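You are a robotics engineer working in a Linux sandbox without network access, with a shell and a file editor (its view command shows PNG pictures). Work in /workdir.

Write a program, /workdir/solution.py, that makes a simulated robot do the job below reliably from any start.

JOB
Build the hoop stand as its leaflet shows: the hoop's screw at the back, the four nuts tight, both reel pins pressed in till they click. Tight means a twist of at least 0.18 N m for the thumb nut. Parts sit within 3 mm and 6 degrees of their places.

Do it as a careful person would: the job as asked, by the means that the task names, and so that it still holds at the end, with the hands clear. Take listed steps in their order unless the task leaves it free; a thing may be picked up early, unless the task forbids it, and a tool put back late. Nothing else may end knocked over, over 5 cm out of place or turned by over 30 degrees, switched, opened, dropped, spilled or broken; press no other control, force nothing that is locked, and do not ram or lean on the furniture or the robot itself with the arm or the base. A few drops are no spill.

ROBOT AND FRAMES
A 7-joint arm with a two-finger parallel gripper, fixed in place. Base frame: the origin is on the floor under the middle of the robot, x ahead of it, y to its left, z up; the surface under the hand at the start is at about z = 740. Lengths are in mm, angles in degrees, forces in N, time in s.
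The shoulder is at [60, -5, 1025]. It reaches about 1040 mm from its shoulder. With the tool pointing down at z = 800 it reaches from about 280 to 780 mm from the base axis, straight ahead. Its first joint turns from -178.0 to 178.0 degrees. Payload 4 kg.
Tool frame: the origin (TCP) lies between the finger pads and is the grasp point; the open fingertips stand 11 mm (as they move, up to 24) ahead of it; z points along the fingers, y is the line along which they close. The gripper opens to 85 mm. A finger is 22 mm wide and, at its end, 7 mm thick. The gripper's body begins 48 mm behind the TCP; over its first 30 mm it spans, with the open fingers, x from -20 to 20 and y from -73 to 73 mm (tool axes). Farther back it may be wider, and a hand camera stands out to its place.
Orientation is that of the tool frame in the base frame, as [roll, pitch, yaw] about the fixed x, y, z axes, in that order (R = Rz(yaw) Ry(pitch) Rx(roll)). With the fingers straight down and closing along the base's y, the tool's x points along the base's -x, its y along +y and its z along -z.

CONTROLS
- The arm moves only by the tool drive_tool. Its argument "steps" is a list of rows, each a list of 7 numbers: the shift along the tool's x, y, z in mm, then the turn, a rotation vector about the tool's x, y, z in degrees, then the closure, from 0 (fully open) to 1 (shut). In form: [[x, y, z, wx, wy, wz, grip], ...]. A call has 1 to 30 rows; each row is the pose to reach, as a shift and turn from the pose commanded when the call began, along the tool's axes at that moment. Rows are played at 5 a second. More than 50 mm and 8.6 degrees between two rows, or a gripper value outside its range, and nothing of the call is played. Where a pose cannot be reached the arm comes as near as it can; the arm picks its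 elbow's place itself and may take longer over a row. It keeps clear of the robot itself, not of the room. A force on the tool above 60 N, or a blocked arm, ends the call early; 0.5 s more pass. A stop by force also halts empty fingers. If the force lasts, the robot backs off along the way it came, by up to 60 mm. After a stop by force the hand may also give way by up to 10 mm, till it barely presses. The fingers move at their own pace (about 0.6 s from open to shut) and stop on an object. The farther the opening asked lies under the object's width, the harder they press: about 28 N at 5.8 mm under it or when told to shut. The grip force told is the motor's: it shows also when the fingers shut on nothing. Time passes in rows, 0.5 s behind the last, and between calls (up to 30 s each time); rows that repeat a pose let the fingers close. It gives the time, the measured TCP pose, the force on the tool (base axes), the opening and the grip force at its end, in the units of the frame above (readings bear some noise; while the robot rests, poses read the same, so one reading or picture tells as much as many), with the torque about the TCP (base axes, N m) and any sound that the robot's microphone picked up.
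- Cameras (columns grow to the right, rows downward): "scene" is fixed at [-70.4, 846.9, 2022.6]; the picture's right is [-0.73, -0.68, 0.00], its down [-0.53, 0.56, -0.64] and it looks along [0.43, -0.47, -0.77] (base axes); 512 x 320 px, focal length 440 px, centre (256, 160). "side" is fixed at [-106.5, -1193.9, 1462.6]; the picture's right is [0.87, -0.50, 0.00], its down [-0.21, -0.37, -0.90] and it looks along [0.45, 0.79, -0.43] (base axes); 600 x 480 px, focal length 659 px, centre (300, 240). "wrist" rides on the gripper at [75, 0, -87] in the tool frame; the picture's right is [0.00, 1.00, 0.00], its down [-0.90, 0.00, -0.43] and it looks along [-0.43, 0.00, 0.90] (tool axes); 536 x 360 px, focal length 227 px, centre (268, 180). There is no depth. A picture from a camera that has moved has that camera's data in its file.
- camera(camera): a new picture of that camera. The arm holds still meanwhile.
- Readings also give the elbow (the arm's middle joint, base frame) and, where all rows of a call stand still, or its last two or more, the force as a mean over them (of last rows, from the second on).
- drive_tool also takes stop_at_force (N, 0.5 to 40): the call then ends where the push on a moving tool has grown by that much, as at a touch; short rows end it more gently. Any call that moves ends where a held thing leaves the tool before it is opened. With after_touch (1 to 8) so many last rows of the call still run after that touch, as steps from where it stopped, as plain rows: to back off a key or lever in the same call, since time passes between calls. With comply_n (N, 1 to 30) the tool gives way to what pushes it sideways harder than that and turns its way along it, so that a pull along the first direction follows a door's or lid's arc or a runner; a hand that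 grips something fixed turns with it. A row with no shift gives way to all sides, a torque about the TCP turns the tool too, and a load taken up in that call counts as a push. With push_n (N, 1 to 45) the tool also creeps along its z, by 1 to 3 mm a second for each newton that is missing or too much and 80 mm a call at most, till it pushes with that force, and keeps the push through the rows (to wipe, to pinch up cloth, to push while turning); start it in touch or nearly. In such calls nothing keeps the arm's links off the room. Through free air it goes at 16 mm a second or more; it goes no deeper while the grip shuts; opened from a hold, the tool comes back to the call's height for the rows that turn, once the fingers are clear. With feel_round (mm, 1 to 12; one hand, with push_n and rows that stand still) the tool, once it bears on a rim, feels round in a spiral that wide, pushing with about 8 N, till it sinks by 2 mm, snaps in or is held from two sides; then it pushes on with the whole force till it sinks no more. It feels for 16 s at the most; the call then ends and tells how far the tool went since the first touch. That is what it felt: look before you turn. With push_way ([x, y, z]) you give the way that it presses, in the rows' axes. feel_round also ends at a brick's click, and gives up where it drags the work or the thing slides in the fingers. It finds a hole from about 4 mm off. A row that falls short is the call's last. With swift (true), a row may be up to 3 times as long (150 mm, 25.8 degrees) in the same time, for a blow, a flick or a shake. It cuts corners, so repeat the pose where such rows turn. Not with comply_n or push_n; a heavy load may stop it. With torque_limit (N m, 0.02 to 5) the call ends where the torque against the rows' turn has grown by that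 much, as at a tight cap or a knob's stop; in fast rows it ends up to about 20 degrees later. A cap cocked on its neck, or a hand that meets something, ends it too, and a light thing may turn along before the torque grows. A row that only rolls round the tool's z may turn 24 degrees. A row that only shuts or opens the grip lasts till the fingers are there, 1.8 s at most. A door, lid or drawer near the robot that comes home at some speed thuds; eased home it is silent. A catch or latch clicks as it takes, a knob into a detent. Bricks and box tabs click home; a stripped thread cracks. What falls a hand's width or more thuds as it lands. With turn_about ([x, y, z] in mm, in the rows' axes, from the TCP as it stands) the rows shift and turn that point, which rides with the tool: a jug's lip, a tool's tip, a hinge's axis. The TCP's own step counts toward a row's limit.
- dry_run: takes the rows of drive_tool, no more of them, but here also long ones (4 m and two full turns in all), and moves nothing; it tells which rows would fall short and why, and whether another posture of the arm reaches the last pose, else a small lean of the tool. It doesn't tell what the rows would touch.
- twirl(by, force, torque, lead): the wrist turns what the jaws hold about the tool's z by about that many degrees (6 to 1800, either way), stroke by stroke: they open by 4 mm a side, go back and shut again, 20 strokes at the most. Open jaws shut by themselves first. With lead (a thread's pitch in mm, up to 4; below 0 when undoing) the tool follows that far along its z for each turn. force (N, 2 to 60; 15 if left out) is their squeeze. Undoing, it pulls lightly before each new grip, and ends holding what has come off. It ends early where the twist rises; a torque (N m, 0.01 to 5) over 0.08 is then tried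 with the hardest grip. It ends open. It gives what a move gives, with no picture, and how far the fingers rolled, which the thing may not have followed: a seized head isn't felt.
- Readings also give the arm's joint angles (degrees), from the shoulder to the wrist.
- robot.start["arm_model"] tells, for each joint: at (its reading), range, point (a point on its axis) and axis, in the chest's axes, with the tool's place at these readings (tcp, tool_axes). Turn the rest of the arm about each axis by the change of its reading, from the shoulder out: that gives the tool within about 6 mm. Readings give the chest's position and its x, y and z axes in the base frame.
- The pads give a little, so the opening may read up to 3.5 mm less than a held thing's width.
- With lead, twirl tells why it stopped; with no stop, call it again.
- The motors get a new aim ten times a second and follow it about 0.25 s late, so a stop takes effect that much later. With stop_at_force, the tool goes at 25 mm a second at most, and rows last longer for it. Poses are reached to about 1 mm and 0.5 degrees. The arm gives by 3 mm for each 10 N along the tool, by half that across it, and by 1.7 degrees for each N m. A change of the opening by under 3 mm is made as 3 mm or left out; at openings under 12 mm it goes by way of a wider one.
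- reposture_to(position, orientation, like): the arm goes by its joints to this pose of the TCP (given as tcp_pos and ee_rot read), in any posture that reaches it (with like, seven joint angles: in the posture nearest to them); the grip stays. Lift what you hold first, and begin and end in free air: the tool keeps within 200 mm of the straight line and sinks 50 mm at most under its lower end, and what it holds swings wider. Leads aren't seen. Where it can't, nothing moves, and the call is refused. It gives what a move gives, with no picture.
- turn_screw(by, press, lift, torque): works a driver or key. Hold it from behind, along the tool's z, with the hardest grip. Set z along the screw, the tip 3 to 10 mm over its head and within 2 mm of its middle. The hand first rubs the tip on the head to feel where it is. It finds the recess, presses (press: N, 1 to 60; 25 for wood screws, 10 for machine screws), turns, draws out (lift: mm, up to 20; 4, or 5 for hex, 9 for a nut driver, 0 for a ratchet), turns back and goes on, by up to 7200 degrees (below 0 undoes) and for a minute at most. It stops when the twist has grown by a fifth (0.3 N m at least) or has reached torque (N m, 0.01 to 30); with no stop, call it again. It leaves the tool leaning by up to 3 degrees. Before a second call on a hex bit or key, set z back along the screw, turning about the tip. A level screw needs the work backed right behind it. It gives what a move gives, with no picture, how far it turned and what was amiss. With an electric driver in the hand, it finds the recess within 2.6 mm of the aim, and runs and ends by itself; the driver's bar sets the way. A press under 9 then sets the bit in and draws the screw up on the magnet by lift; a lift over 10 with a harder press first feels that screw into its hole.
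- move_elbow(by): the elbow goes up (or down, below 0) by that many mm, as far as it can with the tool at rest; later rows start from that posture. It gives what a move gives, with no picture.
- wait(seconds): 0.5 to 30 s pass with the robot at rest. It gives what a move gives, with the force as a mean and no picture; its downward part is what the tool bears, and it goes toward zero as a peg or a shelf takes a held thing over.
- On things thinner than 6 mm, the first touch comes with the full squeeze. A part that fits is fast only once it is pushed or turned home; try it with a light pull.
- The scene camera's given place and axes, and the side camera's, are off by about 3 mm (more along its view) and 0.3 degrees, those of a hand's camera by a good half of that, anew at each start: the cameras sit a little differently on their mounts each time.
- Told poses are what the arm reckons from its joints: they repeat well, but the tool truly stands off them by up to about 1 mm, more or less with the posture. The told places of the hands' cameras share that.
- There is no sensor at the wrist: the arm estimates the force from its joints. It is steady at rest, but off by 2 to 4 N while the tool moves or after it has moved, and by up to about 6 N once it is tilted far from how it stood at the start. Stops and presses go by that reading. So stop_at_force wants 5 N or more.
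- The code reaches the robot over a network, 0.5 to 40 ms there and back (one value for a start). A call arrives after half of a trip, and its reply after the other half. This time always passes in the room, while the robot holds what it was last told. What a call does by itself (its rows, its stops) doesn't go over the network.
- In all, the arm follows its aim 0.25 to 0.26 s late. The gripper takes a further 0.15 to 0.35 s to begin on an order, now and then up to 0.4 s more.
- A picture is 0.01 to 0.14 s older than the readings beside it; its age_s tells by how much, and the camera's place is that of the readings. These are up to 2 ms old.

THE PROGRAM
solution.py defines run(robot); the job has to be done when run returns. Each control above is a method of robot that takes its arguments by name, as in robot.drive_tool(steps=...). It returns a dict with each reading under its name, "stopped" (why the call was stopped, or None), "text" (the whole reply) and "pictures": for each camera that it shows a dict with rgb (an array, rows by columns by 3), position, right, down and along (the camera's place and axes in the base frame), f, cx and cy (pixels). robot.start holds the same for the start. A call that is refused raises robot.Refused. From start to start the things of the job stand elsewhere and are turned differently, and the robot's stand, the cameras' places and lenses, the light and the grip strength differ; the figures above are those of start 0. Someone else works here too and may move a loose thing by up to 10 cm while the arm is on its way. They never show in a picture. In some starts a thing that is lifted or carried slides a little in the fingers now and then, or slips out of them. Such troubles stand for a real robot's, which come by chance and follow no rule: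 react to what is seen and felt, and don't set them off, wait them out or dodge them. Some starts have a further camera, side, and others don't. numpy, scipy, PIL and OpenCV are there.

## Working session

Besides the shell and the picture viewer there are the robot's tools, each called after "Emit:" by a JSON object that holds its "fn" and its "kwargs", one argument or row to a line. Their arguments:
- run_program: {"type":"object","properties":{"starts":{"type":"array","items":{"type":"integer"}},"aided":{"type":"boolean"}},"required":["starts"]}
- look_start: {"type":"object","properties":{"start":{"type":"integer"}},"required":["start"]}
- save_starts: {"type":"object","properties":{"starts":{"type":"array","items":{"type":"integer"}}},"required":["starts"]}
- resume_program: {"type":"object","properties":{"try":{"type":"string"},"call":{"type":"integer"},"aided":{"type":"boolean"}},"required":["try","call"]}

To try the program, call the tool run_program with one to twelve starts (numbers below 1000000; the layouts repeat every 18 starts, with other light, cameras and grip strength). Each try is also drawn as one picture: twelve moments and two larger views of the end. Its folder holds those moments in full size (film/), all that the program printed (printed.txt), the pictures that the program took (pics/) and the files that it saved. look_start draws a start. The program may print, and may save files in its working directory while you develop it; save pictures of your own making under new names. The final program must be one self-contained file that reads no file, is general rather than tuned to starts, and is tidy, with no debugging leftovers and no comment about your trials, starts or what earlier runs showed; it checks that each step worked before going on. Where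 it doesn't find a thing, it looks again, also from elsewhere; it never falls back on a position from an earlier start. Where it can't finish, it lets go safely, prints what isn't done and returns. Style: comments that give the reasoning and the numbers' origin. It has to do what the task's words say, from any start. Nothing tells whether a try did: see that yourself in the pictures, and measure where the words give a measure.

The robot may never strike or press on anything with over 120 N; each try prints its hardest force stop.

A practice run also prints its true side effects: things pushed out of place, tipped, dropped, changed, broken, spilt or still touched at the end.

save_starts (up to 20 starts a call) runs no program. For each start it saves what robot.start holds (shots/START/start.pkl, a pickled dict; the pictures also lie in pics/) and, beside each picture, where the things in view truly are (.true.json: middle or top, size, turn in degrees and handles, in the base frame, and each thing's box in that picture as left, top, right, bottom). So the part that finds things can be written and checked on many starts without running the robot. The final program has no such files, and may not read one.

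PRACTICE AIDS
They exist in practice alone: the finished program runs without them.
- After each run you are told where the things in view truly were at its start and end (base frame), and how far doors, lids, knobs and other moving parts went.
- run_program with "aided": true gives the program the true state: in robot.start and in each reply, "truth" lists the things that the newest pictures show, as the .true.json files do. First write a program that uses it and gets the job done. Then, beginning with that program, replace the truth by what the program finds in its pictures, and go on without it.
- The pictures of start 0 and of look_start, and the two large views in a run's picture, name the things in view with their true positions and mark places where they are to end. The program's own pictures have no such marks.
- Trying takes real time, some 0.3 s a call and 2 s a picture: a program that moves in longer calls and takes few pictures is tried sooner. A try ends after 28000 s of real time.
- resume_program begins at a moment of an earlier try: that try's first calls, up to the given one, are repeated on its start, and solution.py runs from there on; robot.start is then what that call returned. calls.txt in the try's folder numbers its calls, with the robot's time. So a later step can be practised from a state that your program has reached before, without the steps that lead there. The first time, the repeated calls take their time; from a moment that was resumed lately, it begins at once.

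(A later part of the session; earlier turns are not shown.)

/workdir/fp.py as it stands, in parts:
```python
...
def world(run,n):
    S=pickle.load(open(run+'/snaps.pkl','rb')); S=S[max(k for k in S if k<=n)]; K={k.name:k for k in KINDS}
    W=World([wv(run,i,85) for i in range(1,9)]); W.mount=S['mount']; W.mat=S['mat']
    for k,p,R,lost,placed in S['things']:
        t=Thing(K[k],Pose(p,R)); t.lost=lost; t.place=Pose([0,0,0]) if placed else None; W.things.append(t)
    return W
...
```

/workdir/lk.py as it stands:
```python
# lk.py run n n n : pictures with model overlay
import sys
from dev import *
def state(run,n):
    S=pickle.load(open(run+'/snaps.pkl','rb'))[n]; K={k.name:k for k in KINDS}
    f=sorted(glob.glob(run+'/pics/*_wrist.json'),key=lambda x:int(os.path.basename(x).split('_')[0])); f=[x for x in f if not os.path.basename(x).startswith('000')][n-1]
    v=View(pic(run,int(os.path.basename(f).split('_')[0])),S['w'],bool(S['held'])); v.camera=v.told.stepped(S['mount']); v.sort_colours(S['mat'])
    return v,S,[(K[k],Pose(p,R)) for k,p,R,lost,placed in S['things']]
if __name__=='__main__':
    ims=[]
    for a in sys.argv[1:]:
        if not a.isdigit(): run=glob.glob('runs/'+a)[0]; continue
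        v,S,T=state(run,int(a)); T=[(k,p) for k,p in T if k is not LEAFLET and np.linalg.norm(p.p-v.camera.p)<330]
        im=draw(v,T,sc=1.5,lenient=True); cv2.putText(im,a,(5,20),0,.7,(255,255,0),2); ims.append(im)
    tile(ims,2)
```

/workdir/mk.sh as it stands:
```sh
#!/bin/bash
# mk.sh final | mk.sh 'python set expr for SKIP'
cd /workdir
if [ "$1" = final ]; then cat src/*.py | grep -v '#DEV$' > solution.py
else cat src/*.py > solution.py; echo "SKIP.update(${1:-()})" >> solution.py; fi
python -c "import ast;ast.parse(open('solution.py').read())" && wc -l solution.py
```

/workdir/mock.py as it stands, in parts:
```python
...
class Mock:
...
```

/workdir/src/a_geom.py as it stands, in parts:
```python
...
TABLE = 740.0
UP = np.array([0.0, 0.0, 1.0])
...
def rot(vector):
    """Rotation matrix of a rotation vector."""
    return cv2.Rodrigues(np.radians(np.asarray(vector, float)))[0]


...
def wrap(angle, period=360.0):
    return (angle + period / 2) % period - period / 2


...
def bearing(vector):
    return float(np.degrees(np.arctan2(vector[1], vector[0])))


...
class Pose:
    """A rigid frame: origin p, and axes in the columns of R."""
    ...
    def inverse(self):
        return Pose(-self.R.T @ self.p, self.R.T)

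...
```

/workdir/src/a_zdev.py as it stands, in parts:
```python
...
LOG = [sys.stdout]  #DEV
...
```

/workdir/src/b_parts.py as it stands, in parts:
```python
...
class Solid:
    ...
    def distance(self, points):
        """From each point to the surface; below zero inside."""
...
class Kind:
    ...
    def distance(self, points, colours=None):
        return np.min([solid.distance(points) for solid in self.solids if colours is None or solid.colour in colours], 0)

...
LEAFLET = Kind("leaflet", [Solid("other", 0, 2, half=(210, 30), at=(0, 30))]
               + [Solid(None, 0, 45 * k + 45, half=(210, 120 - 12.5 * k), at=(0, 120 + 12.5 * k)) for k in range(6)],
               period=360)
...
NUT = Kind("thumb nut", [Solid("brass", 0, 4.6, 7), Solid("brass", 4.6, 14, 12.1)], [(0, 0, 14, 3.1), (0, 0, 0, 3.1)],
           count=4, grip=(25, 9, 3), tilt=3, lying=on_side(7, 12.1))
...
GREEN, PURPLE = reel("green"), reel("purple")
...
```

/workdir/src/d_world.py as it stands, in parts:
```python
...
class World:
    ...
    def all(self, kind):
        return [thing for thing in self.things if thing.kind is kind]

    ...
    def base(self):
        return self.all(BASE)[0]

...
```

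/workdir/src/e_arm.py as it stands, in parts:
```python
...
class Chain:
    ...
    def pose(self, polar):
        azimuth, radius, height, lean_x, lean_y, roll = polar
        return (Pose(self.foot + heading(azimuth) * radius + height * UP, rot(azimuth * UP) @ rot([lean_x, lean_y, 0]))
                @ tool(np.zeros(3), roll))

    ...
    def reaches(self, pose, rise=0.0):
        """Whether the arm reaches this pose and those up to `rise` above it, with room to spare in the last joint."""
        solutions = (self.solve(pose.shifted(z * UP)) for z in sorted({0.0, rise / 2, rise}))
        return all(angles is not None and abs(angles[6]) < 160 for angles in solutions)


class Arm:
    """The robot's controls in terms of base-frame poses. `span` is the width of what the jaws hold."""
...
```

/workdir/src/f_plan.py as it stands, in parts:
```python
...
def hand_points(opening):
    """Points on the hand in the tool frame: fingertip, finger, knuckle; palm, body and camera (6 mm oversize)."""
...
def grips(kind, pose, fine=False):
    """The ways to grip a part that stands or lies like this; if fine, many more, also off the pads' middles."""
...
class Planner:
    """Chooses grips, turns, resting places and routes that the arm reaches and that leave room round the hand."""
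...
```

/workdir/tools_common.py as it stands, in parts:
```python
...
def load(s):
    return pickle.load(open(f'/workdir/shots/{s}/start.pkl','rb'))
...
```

```bash
cd /workdir; cat src/d_world.py src/e_arm.py
```

```text
# ---------------------------------------------------------------- the things on the table

STEP = 2.5  # cell of the plans of the table; about a pixel of a survey picture
HALF_TURN = Pose.flat(0, 0, 0, 180)
PLAIN, CLEAR = 0.4, 0.55  # merits of a find: true ones come to 0.55 to 0.95, chance likenesses seldom to 0.5


class Thing:
    """One thing on the table. A lost one keeps its last pose, so that the hand still avoids it.

    place: its pose in the base's frame once it is built in. failures: tool poses in which a grip on it failed.
    faint: a search has found it where a single look had missed it, so such a miss proves nothing.
    """

    def __init__(self, kind, pose):
        self.kind, self.pose, self.lost, self.place, self.failures = kind, pose, False, None, []
        self.faint = False

    @property
    def middle(self):
        return self.pose(self.kind.middle)


class Chart:
    """Pictures laid over each other on level planes: they agree only where a surface really is."""

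    def __init__(self, views, corner, size):
        self.views, self.corner, self.size = views, np.array(corner, float), size
        x, y = np.meshgrid(corner[0] + STEP * np.arange(size[0]), corner[1] + STEP * np.arange(size[1]))
        self.weights = []
        for eye in (view.camera.p for view in views):  # near pictures count more, those under 22 degrees not at all
            away, high = np.hypot(x - eye[0], y - eye[1]), eye[2] - TABLE
            self.weights.append(np.float32((300 / np.hypot(away, high)) ** 2 * (away < 2.5 * high)))
        self.unexplained = [view.clear.copy() for view in views]

    def explain(self, thing):
        """Sets aside the pixels that a known thing accounts for."""
        for view, unexplained in zip(self.views, self.unexplained):
            if thing.kind is LEAFLET:
                covered = view.silhouette(LEAFLET, thing.pose)
            else:
                covered = np.max([view.silhouette(thing.kind, thing.pose, colour) * view.colour(colour)
                                  for colour in thing.kind.colours], 0)
            explained = cv2.dilate(covered, np.ones((5, 5), np.uint8))
            if thing.kind is BASE and covered.any():  # a wooden part that fell on it is paler than the board
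                explained *= 1 - view.paler(covered)
            unexplained *= 1 - explained

    def layer(self, colour, z):
        """For each cell at height z, the share of the pictures that show this colour there.

        A picture in which a known thing is in the way counts a quarter.
        """
        total = 0
        for view, weight, unexplained in zip(self.views, self.weights, self.unexplained):
            votes = np.dstack([view.colour(colour) * unexplained, 0.75 * unexplained + 0.25 * view.clear])
            total = total + weight[..., None] * cv2.warpPerspective(
                votes, view.plane(self.corner, STEP, z), self.size, flags=cv2.INTER_LINEAR | cv2.WARP_INVERSE_MAP)
        return total[..., 0] / (total[..., 1] + 0.01)

    def candidates(self, kind, rest, allowed):
        """The best few poses like `rest`, shifted and turned on the table, with their scores.

        A pose scores by the thing's colour within its cross-sections and by the lack of it round them.
        """
        lying = rest.lying
        levels = [rest(kind.middle)[2]] if lying or kind.height < 30 else [rest.p[2] + 4, rest.p[2] + kind.height - 4]
        if kind in (PIN, HOOP) and not lying:
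            levels = [rest.p[2] + (17 if kind is PIN else 2)]  # the collar, the cloth
        layers = [self.layer(kind.colour, z) for z in levels]
        if kind.mark:  # from above, a reel's floss shows only near its foot
            marks = np.maximum(*(self.layer(kind.mark, rest(kind.middle)[2] - share * kind.height) for share in (0, 0.3)))
        reach = int((kind.size + 12) / STEP)
        cells = np.stack(np.meshgrid(*[STEP * np.arange(-reach, reach + 1)] * 2, [0.0]), -1)[:, :, 0]
        period = (180 if kind.reversible else 360) if lying else kind.period
        yaws = np.arange(0, max(period, 1), 5 if kind.size > 60 else 10)
        if kind is LEAFLET:  # it faces the robot
            yaws = yaws[heading(yaws + 90)[:, :2] @ (self.corner + STEP * np.array(self.size) / 2) > 0]
        best, turns = np.zeros(allowed.shape, np.float32), np.zeros(allowed.shape)
        for yaw in yaws:
            into = (Pose.flat(0, 0, 0, yaw) @ rest).inverse()
            score = 0
            for z, layer in zip(levels, layers):
                depth = kind.distance(into(cells + z * UP), kind.colours)
                inside, outside = depth < 0.5, (depth < 10) & (kind.distance(into(cells + z * UP)) > 2.5)
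                kernel = inside / inside.sum() - outside / outside.sum()
                score = score + cv2.filter2D(layer, -1, kernel, borderType=cv2.BORDER_CONSTANT) / len(levels)
            if kind.mark:
                inside = np.min([kind.distance(into(cells + z * UP), [kind.mark])
                                 for z in rest(kind.middle)[2] + np.array([0, 5])], 0) < 1
                marked = cv2.filter2D(marks, -1, inside / inside.sum(), borderType=cv2.BORDER_CONSTANT)
                score = score * np.minimum(marked / 0.1, 1) + 0.1 * marked
            turns[score > best] = yaw
            best = np.maximum(best, score)
        best *= allowed
        for _ in range(3):
            row, column = np.unravel_index(best.argmax(), best.shape)
            if best[row, column] > 0.2:
                yield best[row, column], Pose.flat(*(self.corner + STEP * np.array([column, row])), 0, turns[row, column]) @ rest
            cv2.circle(best, (int(column), int(row)), int(0.6 * kind.size / STEP), 0, -1)

    def guesses(self, kind):
        """Like candidates, but at any height and lean, for a thing that has fallen onto others.

        Random poses through the cells that show its colour are scored; the best are varied less and less.
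        """
        def seen(volume, points, places, turns):
            points = (points - kind.middle) @ turns.swapaxes(1, 2) + places[:, None]
            return map_coordinates(volume, ((points - origin) / cell).T[::-1], order=1).mean(0)

        def score(places, turns):
            fit = seen(whole, core, places, turns) - 0.7 * seen(whole, halo, places, turns)
            if kind.dyed:
                fit *= np.minimum(seen(marks, kind.inside([kind.mark]), places, turns) / 0.1, 1)
            return fit * (turns[:, 2, 2] > (0.3 if kind.wall else -2))

        colour, core, halo = kind.sign
        dice, origin, cell = np.random.default_rng(0), np.r_[self.corner, TABLE], STEP * np.array([1, 1, 2])
        whole, marks = (name and np.array([self.layer(name, TABLE + cell[2] * k) for k in range(32)]) for name in (colour, kind.mark))
        cells = origin + cell * np.argwhere(whole > 0.7)[:, ::-1]
        if not len(cells):
            return
        turns = Rotation.random(12000, dice).as_matrix()
        places = dice.choice(cells, len(turns)) - np.einsum("nij,nj->ni", turns, dice.choice(core, len(turns)) - kind.middle)
        best = np.argsort(-score(places, turns))[:40]
        for spread in np.geomspace(12, 1, 14):
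            places, turns = np.repeat(places[best], 30, 0), np.repeat(turns[best], 30, 0)
            steps = dice.normal(0, spread, (len(places), 6)) * (np.arange(len(places)) % 30 > 0)[:, None]
            places, turns = places + 0.6 * steps[:, :3], Rotation.from_rotvec(steps[:, 3:] / kind.size).as_matrix() @ turns
            scores = score(places, turns)
            best = scores.reshape(-1, 30).argmax(1) + np.arange(0, len(scores), 30)
        best = [k for k in sorted(best, key=lambda k: -scores[k])[:6] if scores[k] > 0.2]
        yield from ((scores[k], Pose(places[k], turns[k]) @ Pose(-kind.middle)) for k in best)
        if not kind.wall:  # colour tells little about the lean of a stubby part, and it is apt to stand on an end
            for k, flip in itertools.product(best[::5], (0, 180)[:1 + (kind is NUT)]):
                yield scores[k], Pose(places[k], rot([flip, 0, 0])) @ Pose(-kind.middle)


class World:
    """The table and what stands on it, kept up to date from the hand camera's pictures.

    mirages: poses at which the jaws were shut on a thing and found nothing.
    """

    def __init__(self, views):
        self.things, self.mirages, self.mount, self.mat = [], [], np.zeros(6), mat_tone(views)
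        for view in views:
            self.adopt(view)
        # The table is the hull of the largest patch of mat within the arm's reach.
        chart = Chart(views, (-700, -1200), (800, 960))
        mat = cv2.morphologyEx(np.uint8(chart.layer("mat", TABLE) > 0.4), cv2.MORPH_OPEN, np.ones((5, 5), np.uint8))
        patches = cv2.findContours(mat, cv2.RETR_EXTERNAL, cv2.CHAIN_APPROX_SIMPLE)[0]
        if not patches:
            raise Impasse("the table is not in sight")
        hull = cv2.convexHull(max(patches, key=cv2.contourArea))
        left, top, *size = cv2.boundingRect(hull)
        self.corner, self.size = chart.corner + STEP * np.array([left - 2, top - 2]), (size[0] + 4, size[1] + 4)
        self.table = cv2.fillPoly(np.zeros(self.size[::-1], np.uint8), [hull - [left - 2, top - 2]], 1)

    @property
    def centre(self):
        return self.corner + STEP * np.mean(np.nonzero(self.table), 1)[::-1]

    @property
    def inland(self):
        """For each cell, how far it is from the table's edge."""
        return STEP * cv2.distanceTransform(self.table, cv2.DIST_L2, 3)

    def adopt(self, view):
        view.camera = view.told.stepped(self.mount)
        view.sort_colours(self.mat)
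        return view

    def all(self, kind):
        return [thing for thing in self.things if thing.kind is kind]

    @property
    def base(self):
        return self.all(BASE)[0]

    def missing(self):
        return [kind for kind in KINDS if sum(not thing.lost for thing in self.all(kind)) < kind.count]

    def move(self, thing, pose):
        """Gives a thing its new pose; the parts that are built in go along with the base."""
        thing.pose, thing.lost = pose, False
        for part in self.things:
            if thing.kind is BASE and part.place is not None:
                part.pose = pose @ part.place

    def distances(self, points, skip=None):
        """For each solid that comes near, its distance from each of the points."""
        low, high = points.min(0) - 30, points.max(0) + 30
        for thing in self.things:
            if thing is not skip and np.linalg.norm(np.clip(thing.middle, low, high) - thing.middle) < thing.kind.size:
                local = thing.pose.inverse()(points)
                yield from (solid.distance(local) for solid in thing.kind.solids)

    def rests(self, kind, fallen):
        """The ways in which a loose thing may rest, each with the cells in which it may. A fallen one may lie on the stand."""
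        def top_of(thing):
            plan = (thing.pose(thing.kind.solids[0].corners)[:, :2] - self.corner) / STEP
            return cv2.fillPoly(np.zeros_like(self.table), [np.int32(plan)], 1)

        grounds = [(TABLE, self.table)]
        if fallen:
            grounds.append((TABLE + BASE.height, top_of(self.base)))
            grounds += [(hoop.pose.p[2] + 2, top_of(hoop)) for hoop in self.all(HOOP) if hoop.place and kind.lying]
            sockets = np.zeros_like(self.table)
            for seat in seats():  # it may have dropped right into a place for its kind
                if seat.kind is kind:
                    cv2.circle(sockets, np.int32((self.base.pose(seat.pose.p)[:2] - self.corner) / STEP + 0.5).tolist(), 2, 1, -1)
                    height = seat.pose.p[2]
            yield Pose((TABLE + height) * UP), sockets
        if kind is PIN:
            yield from ((Pose((TABLE + 10) * UP), top_of(block)) for block in self.all(BLOCK))
        for z, cells in grounds:
            if kind is not PIN:
                yield Pose(z * UP), cells
            if kind.lying:
                yield kind.lying.shifted(z * UP), cells
            if kind is NUT:
                yield kind.inverted.shifted(z * UP), cells

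    def under_rings(self, chart):
        """Candidates for the base by the rings that are built in, as these hide half of its board."""
        for ring in self.things:
            if ring.place and ring.kind.wall:
                for score, pose in chart.candidates(ring.kind, Pose(ring.pose.p[2] * UP), self.table):
                    for turn in range(0, 360, ring.kind.period):
                        yield score, pose @ Pose.flat(0, 0, 0, turn) @ ring.place.inverse()

    @staticmethod
    def measure(views, kind, pose, free):
        """Fits a resting thing in the four pictures that show it best; if free, its height and lean too."""
        views = sorted((view for view in views if view.sight(kind, pose) > 0.3),
                       key=lambda view: np.linalg.norm(view.camera.p - pose.p) / view.sight(kind, pose))[:4]
        leeway = [5, 5, 5 * free, 6 * free, 6 * free, 6 * bool(free or kind.period or pose.lying)]
        return fit_edges(views, kind, pose, leeway, (8, 4, 2, 1.5), lenient=free or kind.raised(pose))

    def search(self, views, kinds=KINDS, fallen=None, bar=PLAIN):
        """Looks in these pictures for every missing thing of these kinds; for those of the `fallen` kind in any pose."""
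        chart = Chart(views, self.corner, self.size)
        inland = np.uint8(self.inland > 13)  # a strip of pale floor would pass for a pin
        for view, unexplained in zip(views, chart.unexplained):
            unexplained *= cv2.warpPerspective(inland, view.plane(self.corner, STEP, TABLE), view.shape[::-1])
        for thing in self.things:
            if not thing.lost and not (thing.place and self.base.lost):
                chart.explain(thing)
        for kind in kinds:
            while kind in self.missing():
                found = [self.judge(views, kind, score, pose) for rest, cells in self.rests(kind, kind is fallen)
                         for score, pose in chart.candidates(kind, rest, cells)]
                if kind is BASE:
                    found += [self.judge(views, kind, score, pose) for score, pose in self.under_rings(chart)]
                elif kind is fallen:
                    found += [self.judge(views, kind, score, pose, free=True) for score, pose in chart.guesses(kind)]
                merit, pose = max(found, key=lambda pair: pair[0], default=(0, None))
                note('found', kind.name, [round(float(m), 2) for m, _ in found], pose); MERITS.append((kind.name, [round(float(m), 2) for m, p in found if p is pose or apart(p.p, pose.p) < 15]))  #DEV
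                if merit < bar:
                    break
                if len(self.all(kind)) < kind.count:
                    self.things.append(Thing(kind, pose))
                    thing = self.things[-1]
                else:
                    thing = min((old for old in self.all(kind) if old.lost), key=lambda old: apart(old.pose.p, pose.p))
                    thing.faint = len(views) > 1 and apart(thing.middle, pose(kind.middle)) < 4
                self.move(thing, pose)
                chart.explain(thing)

    def judge(self, views, kind, score, pose, free=False):
        """Merit and exact pose of a candidate."""
        if kind is LEAFLET:
            return score, pose
        if kind is BASE and self.all(BASE) and self.base.pose.gap(pose)[1] > 90:
            pose = pose @ HALF_TURN
        fit = self.measure(views, kind, pose, free)
        if free:  # a fit from far off gets only part of the way
            fit = self.measure(views, kind, fit.pose, free)
        middle, core = fit.pose(kind.middle), fit.pose(kind.core)
        if any(other.kind.contains(other.pose.inverse()(core)).mean() > 0.2 for other in self.things if not other.lost):
            return 0.0, pose
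        # Only pins are laid out on their sides; other small things are taken as fallen on clear evidence alone.
        doubt = 1.0 if kind.wall else 0.8 if free else 0.9 if pose.lean > 45 and kind is not PIN else 1.0
        doubt *= 1.25 if kind.dyed else 1.0  # nothing else has its colour
        doubt *= 0.75 ** sum(apart(middle, mirage(kind.middle)) < 12 and abs(fit.pose.R[:, 2] @ mirage.R[:, 2]) > 0.98
                             for mirage in self.mirages)
        return np.sqrt(score * fit.share) * doubt, fit.pose

    def refit(self, view, thing):
        """Measures a thing again in one close picture; False if its edges aren't there."""
        kind, pose = thing.kind, thing.pose
        turn, lenient = 6.0 if kind.period or pose.lying else 0.0, thing.place is None and kind.raised(pose)
        fit = fit_edges([view], kind, pose, [1.5, 1.5, 0, 0, 0, turn / 4], (3, 2, 1.5), lenient=lenient)
        wide = fit_edges([view], kind, pose, [5, 5, 0, 0, 0, turn], (10, 5, 2.5, 1.5), lenient=lenient)
        if wide.count > 1.15 * fit.count:  # a wider search must do clearly better
            fit = wide
        note('  refit', kind.name, fit.share, fit.count, fit.pose.p - pose.p, wrap(fit.pose.yaw - pose.yaw))  #DEV
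        good = fit.count >= 12 and fit.share > (0.3 if kind is BASE else 0.45)
        if good:
            self.move(thing, fit.pose)
        return good

    def notice_losses(self, view, sure=()):
        """Marks as lost the loose things that have left bare mat behind."""
        for thing in self.things:
            kind = thing.kind
            if not (thing.lost or thing in sure or kind is LEAFLET) and thing.place is None and view.sight(kind, thing.pose) > 0.6:
                covered = np.max([view.silhouette(kind, thing.pose, colour) for colour in kind.colours], 0)
                covered = cv2.erode(covered, np.ones((3, 3), np.uint8)) * view.clear
                bare = (covered * view.colour("mat")).sum() / max(covered.sum(), 1)
                thing.lost = covered.sum() > 100 and bare > (0.08 if kind is BASE else 0.5)
                if thing.lost: note('lost', kind.name, thing.pose, bare)  #DEV

    def review(self, view, target, held):
        """Brings the near things up to date from one picture. The target is lost unless its edges are found."""
        def near(thing):
            if thing.kind is BASE:
                return apart(thing.middle, view.camera.p) < 250
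            return (thing.place is None and thing.kind is not LEAFLET and view.sight(thing.kind, thing.pose) > 0.5
                    and np.linalg.norm(thing.middle - view.camera.p) < 250 + thing.kind.size)

        sure = [thing for thing in self.things if thing is held
                or not thing.lost and (thing is target or near(thing)) and self.refit(view, thing)]
        self.notice_losses(view, sure)
        if target and target not in sure:
            target.lost = target.lost or not target.faint
        elif target and target.kind is NUT and target.place is None and abs(wrap(target.pose.lean, 180)) < 10:
            target.pose = turn_over_if_inverted(view, target.pose)
        kinds = [kind for kind in self.missing() if kind is not LEAFLET]
        if kinds:
            self.search([view], kinds, bar=CLEAR)

    def calibrate(self, views):
        """Finds the camera's seat on the hand from pictures of the base with the hand turned several ways.

        These close pictures also tell, by the holes, which way round the base stands.
        """
        fit = max((fit_edges(views, BASE, pose, [3, 3, 0.5, 0, 0, 1], (6, 3, 2, 1.5), calibrate=True)
                   for pose in (self.base.pose, self.base.pose @ HALF_TURN)), key=lambda way: way.count)
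        note('calibrate', fit.pose, fit.share, fit.mount)  #DEV
        if fit.share > 0.4:
            self.mount = fit.mount
            self.move(self.base, Pose([*fit.pose.p[:2], TABLE], fit.pose.R))
        return fit.share > 0.4


# ---------------------------------------------------------------- the arm

CAMERA = np.array([75.0, 0.0, -87.0])  # the hand camera's place in the tool frame
WRIST = 310.0                          # from the TCP back to the wrist's pitch joint


def tool(place, yaw, tilt=0.0):
    """The tool pointing down with its camera side toward yaw, the fingers leaning that way by tilt."""
    side = heading(yaw)
    return Pose(place, np.column_stack([side, np.cross(-UP, side), -UP]) @ rot([0, tilt, 0]))


def viewpoint(eye, yaw, tilt):
    """The tool's pose that brings the hand camera to `eye`."""
    return tool(eye, yaw, tilt) @ Pose(-CAMERA)


class Chain:
    """The arm's joints, for telling what it can reach with its elbow straight up."""

    def __init__(self, start):
        model, chest = start["arm_model"], np.array(start["chest position"])
        self.at, self.range = np.array(model["at"]), np.array(model["range"])
        self.points = np.array(model["point"]) + chest
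        self.axes = np.array([axis / np.linalg.norm(axis) for axis in model["axis"]])
        self.tool = Pose(model["tcp"] + chest, Rotation.from_matrix(np.array(model["tool_axes"]).T).as_matrix())
        self.foot = self.points[0] * [1, 1, 0]

    def polar(self, pose, near=0.0):
        """Azimuth, radius, height, lean (two numbers) and roll; the roll is about the last joint's angle."""
        azimuth = bearing(pose.p - self.foot)
        R = rot(-azimuth * UP) @ pose.R
        axis = np.cross(-UP, R[:, 2])
        lean = axis / (np.linalg.norm(axis) + 1e-9) * (180 - pose.lean)
        roll = near + wrap(bearing((rot(-lean) @ R)[:, 0]) - near)
        return np.array([azimuth, apart(pose.p, self.foot), pose.p[2], lean[0], lean[1], roll])

    def pose(self, polar):
        azimuth, radius, height, lean_x, lean_y, roll = polar
        return (Pose(self.foot + heading(azimuth) * radius + height * UP, rot(azimuth * UP) @ rot([lean_x, lean_y, 0]))
                @ tool(np.zeros(3), roll))

    def between(self, corners):
        """Poses along a line through polar corners, at most 20 mm and 4 degrees apart."""
        poses = [self.pose(corners[0])]
        for start, end in zip(corners, corners[1:]):
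            turn, out, up, lean_x, lean_y, roll = np.abs(end - start)
            length = np.linalg.norm([np.radians(turn) * max(start[1], end[1]), out, up])
            count = int(np.ceil(max(length / 20, (turn + roll + np.hypot(lean_x, lean_y)) / 4)))
            poses += [self.pose(start + (end - start) * k / count) for k in range(1, count + 1)]
        return poses

    def forward(self, angles):
        link, points, axes = Pose(np.zeros(3)), [], []
        for point, axis, turn in zip(self.points, self.axes, angles - self.at):
            points.append(link(point))
            axes.append(link.R @ axis)
            R = rot(axis * turn)
            link = link @ Pose(point - R @ point, R)
        return link @ self.tool, np.array(points), np.array(axes)

    def solve(self, pose):
        """Joint angles for this pose with the third joint near 0 and the elbow not quite straight, or None."""
        wrist = pose([0, 0, -WRIST])
        if not 215 < apart(wrist, self.foot) < 735:
            return None
        azimuth = bearing(wrist - self.foot)
        angles = np.array([azimuth, 40, 0, 80, 0, 60, wrap(bearing(pose.R[:, 1]) + 90 - azimuth)])
        low, high = self.range[:, 0] + 3, self.range[:, 1] - 3
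        low[3] = 14
        for _ in range(40):
            now, points, axes = self.forward(angles)
            error = np.r_[(pose.p - now.p) / 300, np.radians(rotvec(pose.R @ now.R.T))]
            slopes = np.vstack([np.cross(axes, now.p - points).T / 300, axes.T, 0.03 * np.eye(7)[2]])
            wanted = np.r_[error, -0.03 * np.radians(angles[2])]
            step = np.degrees(np.linalg.solve(slopes.T @ slopes + 1e-4 * np.eye(7), slopes.T @ wanted))
            moved = np.clip(angles + step * min(1, 20 / (np.abs(step).max() + 1e-9)), low, high) - angles
            angles += moved
            if np.abs(moved).max() < 0.05:
                break
        return angles if np.linalg.norm(error) < 0.004 else None

    def reaches(self, pose, rise=0.0):
        """Whether the arm reaches this pose and those up to `rise` above it, with room to spare in the last joint."""
        solutions = (self.solve(pose.shifted(z * UP)) for z in sorted({0.0, rise / 2, rise}))
        return all(angles is not None and abs(angles[6]) < 160 for angles in solutions)


class Arm:
    """The robot's controls in terms of base-frame poses. `span` is the width of what the jaws hold."""

    def __init__(self, robot):
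        self.robot, self.chain = robot, Chain(robot.start)
        self.closure, self.span, self.sounds = 0.0, None, ""
        self.read(robot.start)

    def read(self, reply):
        self.pose = Pose(reply["tcp_pos"], Rotation.from_euler("xyz", reply["ee_rot"], degrees=True).as_matrix())
        self.joints, self.width = np.array(reply["joint angles"]), reply["grip_width"]
        self.stopped = reply.get("stopped") or ""
        self.twist = -reply["moment"][2]  #DEV
        self.sounds += str(reply.get("heard") or "")

    def call(self, control, **arguments):
        try:
            reply = getattr(self.robot, control)(**arguments)
        except self.robot.Refused as refusal:
            raise Trouble(f"{control} was refused: {refusal}")
        self.read(reply)
        trace(control, arguments, reply)  #DEV
        if self.span and self.width < self.span - 3:
            self.span = None
            raise Trouble("the part slipped out of the fingers")
        return reply

    def view(self):
        """A picture of the hand camera; the pause is longer than a picture's age."""
        self.call("wait", seconds=0.5)
        picture = self.robot.camera(camera="wrist")["pictures"]["wrist"]
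        PICTURES[0] += 1; CALLS[0] += 1  #DEV
        return View(picture, self.width, holding=bool(self.span))

    def drive(self, poses, **options):
        """Plays these poses as rows, 20 to a call so that no call turns by half a turn. False if stopped."""
        for first in range(0, len(poses), 20):
            rows = [[*self.pose.step_to(pose).tolist(), self.closure] for pose in poses[first:first + 20]]
            self.call("drive_tool", steps=rows, **options)
            if self.stopped:
                return False
        return True

    def line(self, goal, stride=40.0, **options):
        whole = self.pose.step_to(goal)
        count = int(np.ceil(max(np.linalg.norm(whole[:3]) / stride, np.linalg.norm(whole[3:]) / 7.5, 1)))
        return self.drive([self.pose.stepped(whole * k / count) for k in range(1, count + 1)], **options)

    def reposture(self, goal):
        """Goes to the goal by the joints, so that the elbow ends straight up."""
        self.call("reposture_to", position=goal.p.tolist(), like=self.chain.solve(goal).tolist(),
                  orientation=Rotation.from_matrix(goal.R).as_euler("xyz", degrees=True).tolist())

    def roll(self, by, stride=16.0, lead=0.0):
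        """Turns the tool about its z, clockwise as seen along it, and ahead by `lead` for each turn."""
        turns = np.linspace(0, by, int(abs(by) / stride + 0.99) + 1)[1:].tolist()
        if turns:
            self.call("drive_tool", steps=[[0, 0, lead * turn / 360, 0, 0, turn, self.closure] for turn in turns])

    def roll_to(self, angle):
        """Rolls until the last joint stands at about this angle."""
        self.roll(self.chain.polar(self.pose, self.joints[6])[5] - angle)

    def lift(self, by):
        return self.line(self.pose.shifted(by * UP))

    def settle(self, goal, tolerance=0.3):
        """Nudges the tool to the goal. The joints stick and then overshoot, so small errors are taken by 0.6."""
        for _ in range(8):
            distance, angle = self.pose.gap(goal)
            if apart(self.pose.p, goal.p) < tolerance and distance < tolerance + 0.7 and angle < 0.7:
                break
            self.line(self.pose.stepped(self.pose.step_to(goal) * (0.6 if distance < 1.5 and angle < 1.5 else 1.0)))

    def sink(self, goal, force, stride=4.0):
        """Goes down to the goal until the push has grown by `force`. Returns how far above the goal it ended."""
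        self.line(goal, stride, stop_at_force=force)
        return self.pose.p[2] - goal.p[2]

    def press(self, goal, force, stride=4.0):
        """Like sink, but aims deeper by what the arm gives (0.3 mm a newton), so that the force is reached."""
        depth = 2 + 0.35 * force
        return self.sink(goal.shifted(-depth * UP), force, stride) - depth

    def jaws(self, opening):
        if opening:
            self.span = None
        self.closure = float(np.clip(1 - opening / 85, 0, 1))
        self.call("drive_tool", steps=[[0.0] * 6 + [self.closure]])
```

```bash
cd /workdir; cat fr.py drop.py ed.py pz.py; ls runs | tail -30
```

```text
from fp import *
import mock
def case(st,first,last,batch='031'):
    run=f'runs/{batch}_start{st}'; W=world(run,first); S=pickle.load(open(run+'/snaps.pkl','rb'))
    V=[W.adopt(wv(run,n)) for n in range(first,last+1)]
    for t in W.things:
        if t.place is not None: t.place=W.base.pose.inverse()@t.pose
    T=pickle.load(open(run+'/truths.pkl','rb')) if os.path.exists(run+'/truths.pkl') else {}
    return W,V,T.get(last)

# ---- practice hook: lets parts fall over the stand
ODDS = dict(PILLAR=.25, SEAT=.3, HOOP=.3, CLAMP=.3, NUT=.35, PIN=.6, GREEN=.5, PURPLE=.5, CUSHION=.6)
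LIMIT = 1350
_insert, _find, _init, _view = Job.insert, Job.find, Job.__init__, Arm.view
TRUTH = {}
def init(self, robot):
    _init(self, robot)
    self.dice = np.random.default_rng(int(robot.start['pictures']['scene']['rgb'].sum()) + 1)
    odds = {globals()[k]: v for k, v in ODDS.items()}
    self.drops = [seat for seat in self.seats if self.dice.random() < odds[seat.kind]]
    self.dropped = None
def view(self):
    self.call("wait", seconds=0.5)
    reply = self.robot.camera(camera="wrist")
    PICTURES[0] += 1; CALLS[0] += 1
    TRUTH[PICTURES[0]] = reply.get('truth') or []
    pickle.dump(TRUTH, open('truths.pkl', 'wb'))
    return View(reply["pictures"]["wrist"], self.width, holding=bool(self.span))
def insert(self, seat, place):
    if seat not in self.drops:
        return _insert(self, seat, place)
    self.drops.remove(seat)
    high = (self.world.base.pose @ place @ self.hold.inverse()).shifted((seat.depth + 20) * UP)
    poses = self.planner.route(high, self.held, self.hold)
    into = self.world.base.pose.inverse()
    ok = [p for p in poses if self.arm.chain.solve(p) is not None] or [high]
    over = [p for p in ok if (np.abs(into((p @ self.hold)(seat.kind.middle))[:2]) < (200, 160)).all()] or ok
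    at = over[self.dice.integers(len(over))].shifted(10 * UP)
    pts = np.vstack([hand_points(round(self.grip.width + 14))[::2], self.hold(self.held.kind.points)])
    run_up = None
    for _ in range(20):
        way = heading(self.dice.uniform(0, 360))
        if abs(way @ at.R[:, 1]) > 0.6: continue
        line = [at.shifted(k * way) for k in (-90, -45, 0, 45, 80)]
        if (all(self.arm.chain.solve(p) is not None for p in line)
                and all(d.min() > 12 for d in self.world.distances(np.vstack([p(pts) for p in line]), self.held))):
            run_up = line; break
    self.travel(run_up[0] if run_up else over[0])
    note('DROP', seat.kind.name, into @ at @ self.hold, 'call', CALLS[0] + 1, bool(run_up))
    self.dropped = self.held
    if run_up:
        self.arm.span = None; self.arm.closure = 1 - (self.grip.width + 14) / 85
        self.arm.drive(run_up[1:])
    else:
        self.arm.jaws(self.grip.width + 14)
    raise Trouble("the part slipped out of the fingers")
def find(self, kind):
    before = PICTURES[0]
    try:
        return _find(self, kind)
    finally:
        if PICTURES[0] > before:
            word = kind.name.split()[0 if kind in (GREEN, PURPLE, SEAT, CLAMP) else -1]
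            seen = {}
            for n in range(before + 1, PICTURES[0] + 1):
                for t in TRUTH[n]:
                    if word in t['name'].split() and (kind is not HOOP or 'base' not in t['name']):
                        c = t.get('centre') or t.get('middle') or t.get('top')
                        seen[tuple(np.round(c).astype(int).tolist())] = (t.get('tilt'), t.get('yaw'))
            note('TRUE', kind.name, seen, 'MINE', [fmt(t.middle) + ' l%.0f' % t.pose.lean for t in self.world.all(kind) if not t.lost and t.place is None])
def build(self):
    self.persist(self.survey)
    skip = 0
    for index, seat in enumerate(self.seats):
        if index < skip: continue
        if CLOCK[0] > LIMIT: return
        note('STEP', index, seat.kind.name, 'call', CALLS[0])
        try:
            self.persist(self.fill, seat)
            if seat.kind is NUT: seat.done = True
            elif not seat.done: self.persist(self.click, seat)
        except Impasse as impasse:
            note('IMPASSE', impasse); print('IMPASSE', index, impasse)
            skip = 11 if index < 7 else 15 if index in (11, 12) else 0
            for thing in self.world.all(seat.kind):
                if thing.place is None: thing.lost = False
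Job.insert, Job.find, Job.__init__, Arm.view, Job.build = insert, find, init, view, build
def sub(f,*pairs):
    s=open(f).read()
    for a,b in zip(pairs[::2],pairs[1::2]):
        assert s.count(a)==1,(f,a,s.count(a)); s=s.replace(a,b)
    open(f,'w').write(s)
def cut(f,a,b,new):
    s=open(f).read(); i=s.index(a); j=s.index(b,i) if b else len(s); open(f,'w').write(s[:i]+new+s[j:])
from fp import *
import re
LOG[0]=None
R=[]
for run in sorted(sum((glob.glob('runs/%s_*'%b) for b in sys.argv[1:]),[])):
    L=open(run+'/log.txt').read().split('\n'); SS=pickle.load(open(run+'/snaps.pkl','rb'))
    for i,l in enumerate(L):
        w=l.split()
        if len(w)<2: continue
        if w[1]=='look': look=int(w[2]); n=0
        if w[1]=='probe': n+=1
        if w[1]=='pressed' and 'snap' in l:
            c=L[i-1]; c=c[c.index('} [')+2:]; x=[float(a) for a in re.findall(r'-?[\d.]+',c)[:9]]
            tcp=Pose(x[:3],Rotation.from_euler('xyz',x[3:6],degrees=True).as_matrix())
            v,S,T=state(run,look); B=[p for k,p in T if k is BASE][0]; at=Pose(*S['tcp'])
            if at.lean>160: continue
            job=Job.__new__(Job); import types
            job.arm=types.SimpleNamespace(pose=at,width=S['w']); job.held=Thing(PIN,None); job.hold=Pose(*S['hold']); job.grip=types.SimpleNamespace(hold=job.hold); job.gauge(v)
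            tip=(tcp@job.hold).p; hole=min(([*h,22] for h in (BACK_HOLE,MIDDLE_HOLE)),key=lambda h:np.linalg.norm(B(h)-tip))
            d=at.R[:,2]*[1,1,0]; d/=np.linalg.norm(d); e=np.cross(UP,d); row=[n]
            for lw in (None,0,0.7,2):
                P=B if lw is None else fit_edges([v],BASE,B,[1.5,1.5,lw,0,0,1.5],(3,2,1.5)).pose
                row+=[(P(hole)-tip)@d,(P(hole)-tip)@e]
            row+=[P.p[2]-TABLE,np.array(x[6:9])@d]; R.append(row)
R=np.array(R); np.set_printoptions(precision=2,suppress=True,linewidth=150)
print(len(R)); print('mean',R.mean(0)); print('std ',R.std(0)); print(R[R[:,0]>2])
032_start318
032_start319
032_start320
032_start321
032_start322
032_start323
033_start257
033_start258
033_start259
033_start260
033_start261
033_start262
033_start263
033_start264
033_start265
033_start266
033_start267
033_start268
034_start324
034_start325
034_start326
034_start327
034_start328
034_start329
034_start330
034_start331
034_start332
034_start333
034_start334
034_start335
```

```bash
cd /workdir; cat fp.py; for s in 330 331 335; do echo == $s; grep -v '^[0-9]*       \.' runs/034_start$s/log.txt | grep -E 'DROP|TRUE|TROUBLE|IMPASSE|find|STEP' | cut -c1-220 | tail -22; done
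```

```text
from lk import *
def world(run,n):
    S=pickle.load(open(run+'/snaps.pkl','rb')); S=S[max(k for k in S if k<=n)]; K={k.name:k for k in KINDS}
    W=World([wv(run,i,85) for i in range(1,9)]); W.mount=S['mount']; W.mat=S['mat']
    for k,p,R,lost,placed in S['things']:
        t=Thing(K[k],Pose(p,R)); t.lost=lost; t.place=Pose([0,0,0]) if placed else None; W.things.append(t)
    return W
def wv(run,n,w=85):
    f=sorted(glob.glob(run+'/pics/*_wrist.json'),key=lambda x:int(os.path.basename(x).split('_')[0])); f=[x for x in f if not os.path.basename(x).startswith('000')][n-1]
    return View(pic(run,int(os.path.basename(f).split('_')[0])),w,False)
if __name__=='__main__':
    run='runs/030_start254'; W=world(run,25); V=[W.adopt(wv(run,n)) for n in (26,27,28,29)]
    ch=Chart(V,W.corner,W.size)
    for t in W.things:
        if not t.lost: ch.explain(t)
    t0=time.time(); W.search(V,fallen=PILLAR); print(time.time()-t0)
    th=[t for t in W.all(PILLAR) if t.place is None][0]; print(th.middle)
    ims=[]
    for v,u in zip(V,ch.unexplained):
        im=draw(v,[(PILLAR,th.pose)],sc=1.5,lenient=True); m=cv2.resize(u*v.colour('wood'),None,fx=1.5,fy=1.5,interpolation=cv2.INTER_NEAREST)>0; im[m]=im[m]*[.6,.6,1]+[0,0,90]; ims.append(im)
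    tile(ims,2)
    import mock
    r=mock.Mock(2); r.start=pickle.load(open('shots/2/start.pkl','rb')); P=Planner(Arm(r),W); g=P.grip(th,seats()[3]); print(g and (g.pose.p,g.tilt,g.width,g.opening,g.crowding,g.slant))
== 330
934 TRUE thumb nut {(506, 50, 864): (0, -44.0), (674, 62, 747): (0, 168.0), (626, 50, 864): (0, -47.0), (625, -70, 864): (0, 58.0)} MINE ['[674.30 61.84 747.00] l0']
934 TROUBLE there is no room to grip a thumb nut
966 find thumb nut [674.30 61.84 740.00] 112 4
966 TRUE thumb nut {(506, 50, 864): (0, -44.0), (674, 62, 747): (0, 168.0), (626, 50, 864): (0, -47.0), (625, -70, 864): (0, 58.0)} MINE ['[674.31 61.89 747.00] l0']
966 TROUBLE there is no room to grip a thumb nut
999 find thumb nut [674.31 61.89 740.00] 116 4
999 TRUE thumb nut {(506, 50, 864): (0, -44.0), (674, 62, 747): (0, 168.0), (626, 50, 864): (0, -47.0), (625, -70, 864): (0, 58.0)} MINE ['[674.29 61.88 747.00] l0']
999 TROUBLE there is no room to grip a thumb nut
999 IMPASSE the same step keeps failing
999 STEP 11 reel pin call 638
1063 STEP 12 reel pin call 678
1113 DROP reel pin <111.1 8.2 51.7 y17.2 l5.0> call 714 False
1114 TROUBLE the part slipped out of the fingers
1135 find reel pin [538.80 -267.50 0.00] 128 4
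1135 TRUE reel pin {(627, -150, 787): (0, -76.0)} MINE ['[504.76 -218.02 747.17] l97']
1194 STEP 13 green reel call 772
1209 DROP green reel <193.9 47.2 104.2 y99.9 l0.1> call 782 True
1211 TROUBLE the part slipped out of the fingers
1228 find green reel [690.50 -228.40 0.00] 137 3
1228 TRUE green reel {(721, -190, 756): (90, 111.0)} MINE ['[721.82 -188.95 756.00] l90']
1296 STEP 14 purple reel call 838
1320 STEP 15 pincushion call 857
== 331
1043 TROUBLE there is no room to grip a thumb nut
1076 find thumb nut [790.99 143.45 754.86] 110 3
1076 TRUE thumb nut {(609, 126, 864): (0, -24.0), (621, 7, 864): (0, -144.0), (791, 143, 747): (180, -79.0), (490, 114, 864): (0, -68.0)} MINE ['[790.56 142.95 745.32] l11']
1076 TROUBLE there is no room to grip a thumb nut
1108 find thumb nut [789.36 142.45 738.44] 113 3
1108 TRUE thumb nut {(609, 126, 864): (0, -24.0), (621, 7, 864): (0, -144.0), (791, 143, 747): (180, -79.0), (490, 114, 864): (0, -68.0)} MINE ['[791.30 143.17 748.09] l177']
1108 TROUBLE there is no room to grip a thumb nut
1142 find thumb nut [790.98 143.29 755.08] 116 3
1142 TRUE thumb nut {(609, 126, 864): (0, -24.0), (621, 7, 864): (0, -144.0), (791, 143, 747): (180, -79.0), (490, 114, 864): (0, -68.0)} MINE ['[790.81 142.96 744.99] l10']
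1142 TROUBLE there is no room to grip a thumb nut
1142 IMPASSE the same step keeps failing
1142 STEP 11 reel pin call 721
1201 DROP reel pin <136.1 46.4 52.3 y9.9 l17.1> call 756 True
1203 TROUBLE the part slipped out of the fingers
1225 find reel pin [594.70 -54.70 0.00] 123 4
1225 TRUE reel pin {(493, -174, 747): (97, 133.0)} MINE ['[572.32 -148.57 747.17] l97', '[492.84 -173.49 747.17] l97']
1283 STEP 12 reel pin call 813
1334 STEP 13 green reel call 843
1350 DROP green reel <113.8 16.7 110.7 y103.8 l0.0> call 853 True
1351 TROUBLE the part slipped out of the fingers
1370 find green reel [660.20 -118.60 0.00] 136 4
1370 TRUE green reel {(543, -97, 783): (0, 18.0)} MINE ['[543.34 -96.23 783.00] l0']
== 335
1990 find purple reel [64.81 679.98 0.00] 239 7
2018 find purple reel [330.65 266.83 0.00] 242 7
2045 find purple reel [544.25 477.49 0.00] 245 7
2045 TRUE purple reel {(462, 345, 778): (90, 179.0)} MINE ['[462.01 344.70 778.00] l90']
2045 TROUBLE there is no room to grip a purple reel
2076 find purple reel [462.35 365.69 778.00] 249 4
2115 find purple reel None 257 12
2139 find purple reel [62.73 379.99 0.00] 260 7
2166 find purple reel [64.81 679.98 0.00] 263 7
2193 find purple reel [330.65 266.83 0.00] 266 7
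2220 find purple reel [544.25 477.49 0.00] 269 7
2220 TRUE purple reel {(462, 345, 778): (90, 179.0)} MINE ['[462.13 344.69 778.00] l90']
2220 TROUBLE there is no room to grip a purple reel
2252 find purple reel [462.61 365.69 778.00] 273 4
2293 find purple reel None 281 12
2317 find purple reel [62.73 379.99 0.00] 284 7
2344 find purple reel [64.81 679.98 0.00] 287 7
2370 find purple reel [330.65 266.83 0.00] 290 7
2397 find purple reel [544.25 477.49 0.00] 293 7
2397 TRUE purple reel {(462, 345, 778): (90, 179.0)} MINE ['[462.02 344.71 778.00] l90']
2397 TROUBLE there is no room to grip a purple reel
2397 IMPASSE the same step keeps failing
```

```bash
cd /workdir; ./mk.sh >/dev/null; cat lk.py | head -40; cat > nr.py <<'E'
from fr import *
LOG[0]=None
import collections
for st,n in ((330,119),(331,115),(335,248)):
    run=f'runs/034_start{st}'; W=world(run,n)
    kind=NUT if st<335 else PURPLE
    th=[t for t in W.all(kind) if t.place is None][0]
    if st==331: th.pose=Pose([791,143,754],rot([180,0,0]))
    r=mock.Mock(st%18); r.start=pickle.load(open(f'shots/{st%18}/start.pkl','rb')); P=Planner(Arm(r),W)
    L=W.all(LEAFLET)[0].pose
    print(st,'part in base',W.base.pose.inverse()(th.middle).round(0),'in leaflet',L.inverse()(th.middle).round(0),'lean',th.pose.lean)
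    why=collections.Counter()
    for g in grips(kind,th.pose,True):
        pts=g.pose(hand_points(round(g.width+8))); al=np.vstack([pts+z*UP for z in (0,5,35)])
        hit=[t.kind.name for t in W.things if t is not th and min(s.distance(t.pose.inverse()(al)).min() for s in t.kind.solids)<1.2]
        if pts[:,2].min()<TABLE+1: hit.append('table')
        if not hit: hit=['free' if P.chain.reaches(g.pose,120) else 'reach']
        why[tuple(sorted(set(hit)))]+=1
    print(why.most_common(12))
E
OMP_NUM_THREADS=1 python nr.py
```

```text
# lk.py run n n n : pictures with model overlay
import sys
from dev import *
def state(run,n):
    S=pickle.load(open(run+'/snaps.pkl','rb'))[n]; K={k.name:k for k in KINDS}
    f=sorted(glob.glob(run+'/pics/*_wrist.json'),key=lambda x:int(os.path.basename(x).split('_')[0])); f=[x for x in f if not os.path.basename(x).startswith('000')][n-1]
    v=View(pic(run,int(os.path.basename(f).split('_')[0])),S['w'],bool(S['held'])); v.camera=v.told.stepped(S['mount']); v.sort_colours(S['mat'])
    return v,S,[(K[k],Pose(p,R)) for k,p,R,lost,placed in S['things']]
if __name__=='__main__':
    ims=[]
    for a in sys.argv[1:]:
        if not a.isdigit(): run=glob.glob('runs/'+a)[0]; continue
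        v,S,T=state(run,int(a)); T=[(k,p) for k,p in T if k is not LEAFLET and np.linalg.norm(p.p-v.camera.p)<330]
        im=draw(v,T,sc=1.5,lenient=True); cv2.putText(im,a,(5,20),0,.7,(255,255,0),2); ims.append(im)
    tile(ims,2)
330 part in base [-111.  108.    7.] in leaflet [ -48. -102.    7.] lean 0.0
[(('base', 'clamp ring', 'hoop', 'pillar', 'seat ring', 'thumb nut'), 775), (('base', 'clamp ring', 'pillar', 'seat ring', 'thumb nut'), 336), (('base', 'leaflet'), 281), (('base', 'thumb nut'), 180), (('base',), 133), (('base', 'clamp ring', 'thumb nut'), 95), (('base', 'clamp ring', 'hoop', 'seat ring', 'thumb nut'), 65), (('base', 'clamp ring', 'hoop', 'thumb nut'), 59), (('base', 'clamp ring', 'hoop'), 29), (('base', 'clamp ring', 'hoop', 'seat ring'), 24), (('base', 'clamp ring', 'leaflet', 'thumb nut'), 23), (('base', 'leaflet', 'thumb nut'), 20)]
331 part in base [-98. 242.   7.] in leaflet [-178.   -7.    7.] lean 180.0
[(('leaflet',), 2047), (('leaflet', 'thumb nut'), 24), (('base', 'clamp ring', 'hoop', 'leaflet', 'pillar', 'seat ring', 'thumb nut'), 23), (('clamp ring', 'hoop', 'leaflet', 'seat ring', 'thumb nut'), 16), (('base', 'clamp ring', 'hoop', 'leaflet', 'pillar', 'seat ring'), 8), (('clamp ring', 'leaflet', 'pillar', 'seat ring', 'thumb nut'), 8), (('base', 'clamp ring', 'hoop', 'leaflet', 'seat ring', 'thumb nut'), 7), (('base', 'clamp ring', 'leaflet', 'pillar', 'seat ring', 'thumb nut'), 7), (('clamp ring', 'hoop', 'leaflet', 'pillar', 'seat ring', 'thumb nut'), 5), (('clamp ring', 'hoop', 'leaflet', 'pillar', 'seat ring'), 4), (('clamp ring', 'leaflet', 'thumb nut'), 4), (('base', 'clamp ring', 'leaflet', 'seat ring', 'thumb nut'), 3)]
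335 part in base [33.  6. 38.] in leaflet [ -69. -232.   38.] lean 90.0
[(('base', 'clamp ring', 'hoop', 'pillar', 'seat ring', 'thumb nut'), 266), (('base', 'clamp ring', 'green reel', 'hoop', 'pillar', 'reel pin', 'seat ring'), 154), (('base', 'clamp ring', 'hoop', 'seat ring', 'thumb nut'), 92), (('clamp ring', 'hoop', 'seat ring', 'thumb nut'), 68), (('base', 'clamp ring', 'green reel', 'hoop', 'pillar', 'seat ring'), 49), (('base', 'clamp ring', 'hoop', 'seat ring'), 46), (('base', 'clamp ring', 'green reel', 'hoop', 'pillar', 'reel pin', 'seat ring', 'thumb nut'), 32), (('base', 'clamp ring', 'green reel', 'hoop', 'pillar', 'seat ring', 'thumb nut'), 30), (('base', 'clamp ring', 'hoop', 'pillar', 'seat ring'), 25), (('clamp ring', 'hoop', 'seat ring'), 16), (('clamp ring', 'hoop', 'pillar', 'seat ring', 'thumb nut'), 10), (('base', 'clamp ring', 'green reel', 'pillar', 'reel pin', 'seat ring'), 4)]
```

```bash
cd /workdir; cat > nr2.py <<'E'
from fr import *
LOG[0]=None
for st,n in ((330,119),):
    run=f'runs/034_start{st}'; W=world(run,n)
    th=[t for t in W.all(NUT) if t.place is None][0]
    r=mock.Mock(st%18); r.start=pickle.load(open(f'shots/{st%18}/start.pkl','rb')); P=Planner(Arm(r),W)
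    R=[]
    for g in grips(NUT,th.pose,True):
        pts=g.pose(hand_points(round(g.width+8))); al=np.vstack([pts+z*UP for z in (0,5,35)])
        D=[(d.min(),t.kind.name,i,hand_points(round(g.width+8))[d.argmin()%len(pts)].round(0),d.argmin()//len(pts)) for t in W.things if t is not th for i,s in enumerate(t.kind.solids) for d in [s.distance(t.pose.inverse()(al))]]
        D.sort(key=lambda x:x[0])
        R.append((D[0][0],wrap(bearing(g.pose.R[:,1])+90-W.base.pose.yaw),g.tilt,g.hold.p.round(0),D[:2]))
    R.sort(key=lambda x:-x[0])
    for r in R[:12]: print(*map(fmt,r))
E
OMP_NUM_THREADS=1 python nr2.py; python lk.py 034_start330 116 117 118 119
```

```text
5.11 -89.85 25 [-2.00 0.00 32.00] [(np.float64(5.105083536523921), 'thumb nut', 1, array([ 93., -13., -74.]), np.int64(0)), (np.float64(5.231311318890107), 'base', 0, array([11., 24., 24.]), np.int64(0))]
3.34 -94.85 25 [-2.00 0.00 32.00] [(np.float64(3.337744996712786), 'base', 0, array([ 11., -24.,  24.]), np.int64(0)), (np.float64(5.105083536523921), 'thumb nut', 1, array([ 93., -26., -74.]), np.int64(0))]
3.22 -84.85 25 [-2.00 -0.00 32.00] [(np.float64(3.215357858925131), 'base', 0, array([11., 24., 24.]), np.int64(0)), (np.float64(5.105083536523921), 'thumb nut', 1, array([ 93., -13., -74.]), np.int64(0))]
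1.39 -99.85 25 [-2.00 0.00 32.00] [(np.float64(1.3926918698954296), 'base', 0, array([ 11., -24.,  24.]), np.int64(0)), (np.float64(5.105083536523921), 'thumb nut', 1, array([ 93., -26., -74.]), np.int64(0))]
1.28 -79.85 25 [-2.00 0.00 32.00] [(np.float64(1.2754315057134136), 'base', 0, array([11., 24., 24.]), np.int64(0)), (np.float64(5.105083536523921), 'thumb nut', 1, array([ 93.,   0., -74.]), np.int64(0))]
0.88 -84.85 10 [3.00 -0.00 30.00] [(np.float64(0.878480777315735), 'thumb nut', 1, array([ 79., -13., -74.]), np.int64(1)), (np.float64(1.0246650004120355), 'thumb nut', 0, array([ 66., -13., -74.]), np.int64(1))]
0.73 -84.85 32 [-4.00 -0.00 32.00] [(np.float64(0.7299318315900791), 'leaflet', 3, array([ -61.,  -51., -163.]), np.int64(0)), (np.float64(0.7821057437055288), 'leaflet', 4, array([ -61.,  -51., -209.]), np.int64(0))]
0.05 -84.85 20 [0.00 -0.00 32.00] [(np.float64(0.045385353191591093), 'thumb nut', 1, array([ 93., -13., -74.]), np.int64(0)), (np.float64(3.598169225509082), 'base', 0, array([11., 24., 24.]), np.int64(0))]
-0.38 -79.85 10 [3.00 0.00 30.00] [(np.float64(-0.3834527916662056), 'thumb nut', 0, array([ 66.,   0., -74.]), np.int64(1)), (np.float64(0.878480777315735), 'thumb nut', 1, array([ 79.,   0., -74.]), np.int64(1))]
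-0.41 95.15 -10 [-3.00 0.00 30.00] [(np.float64(-0.40849311687827594), 'clamp ring', 2, array([-61.,   7., -72.]), np.int64(0)), (np.float64(0.5326366771045397), 'thumb nut', 1, array([-61.,   7., -87.]), np.int64(0))]
-0.46 -79.85 20 [0.00 0.00 32.00] [(np.float64(-0.45759318092582113), 'thumb nut', 1, array([ 79.,   0., -74.]), np.int64(0)), (np.float64(1.6537766019962419), 'base', 0, array([11., 24., 24.]), np.int64(0))]
-0.46 -104.85 25 [-2.00 -0.00 32.00] [(np.float64(-0.4624625614363822), 'base', 0, array([ 11., -24.,  24.]), np.int64(0)), (np.float64(3.372151574625894), 'thumb nut', 1, array([ 79., -26., -74.]), np.int64(0))]
```

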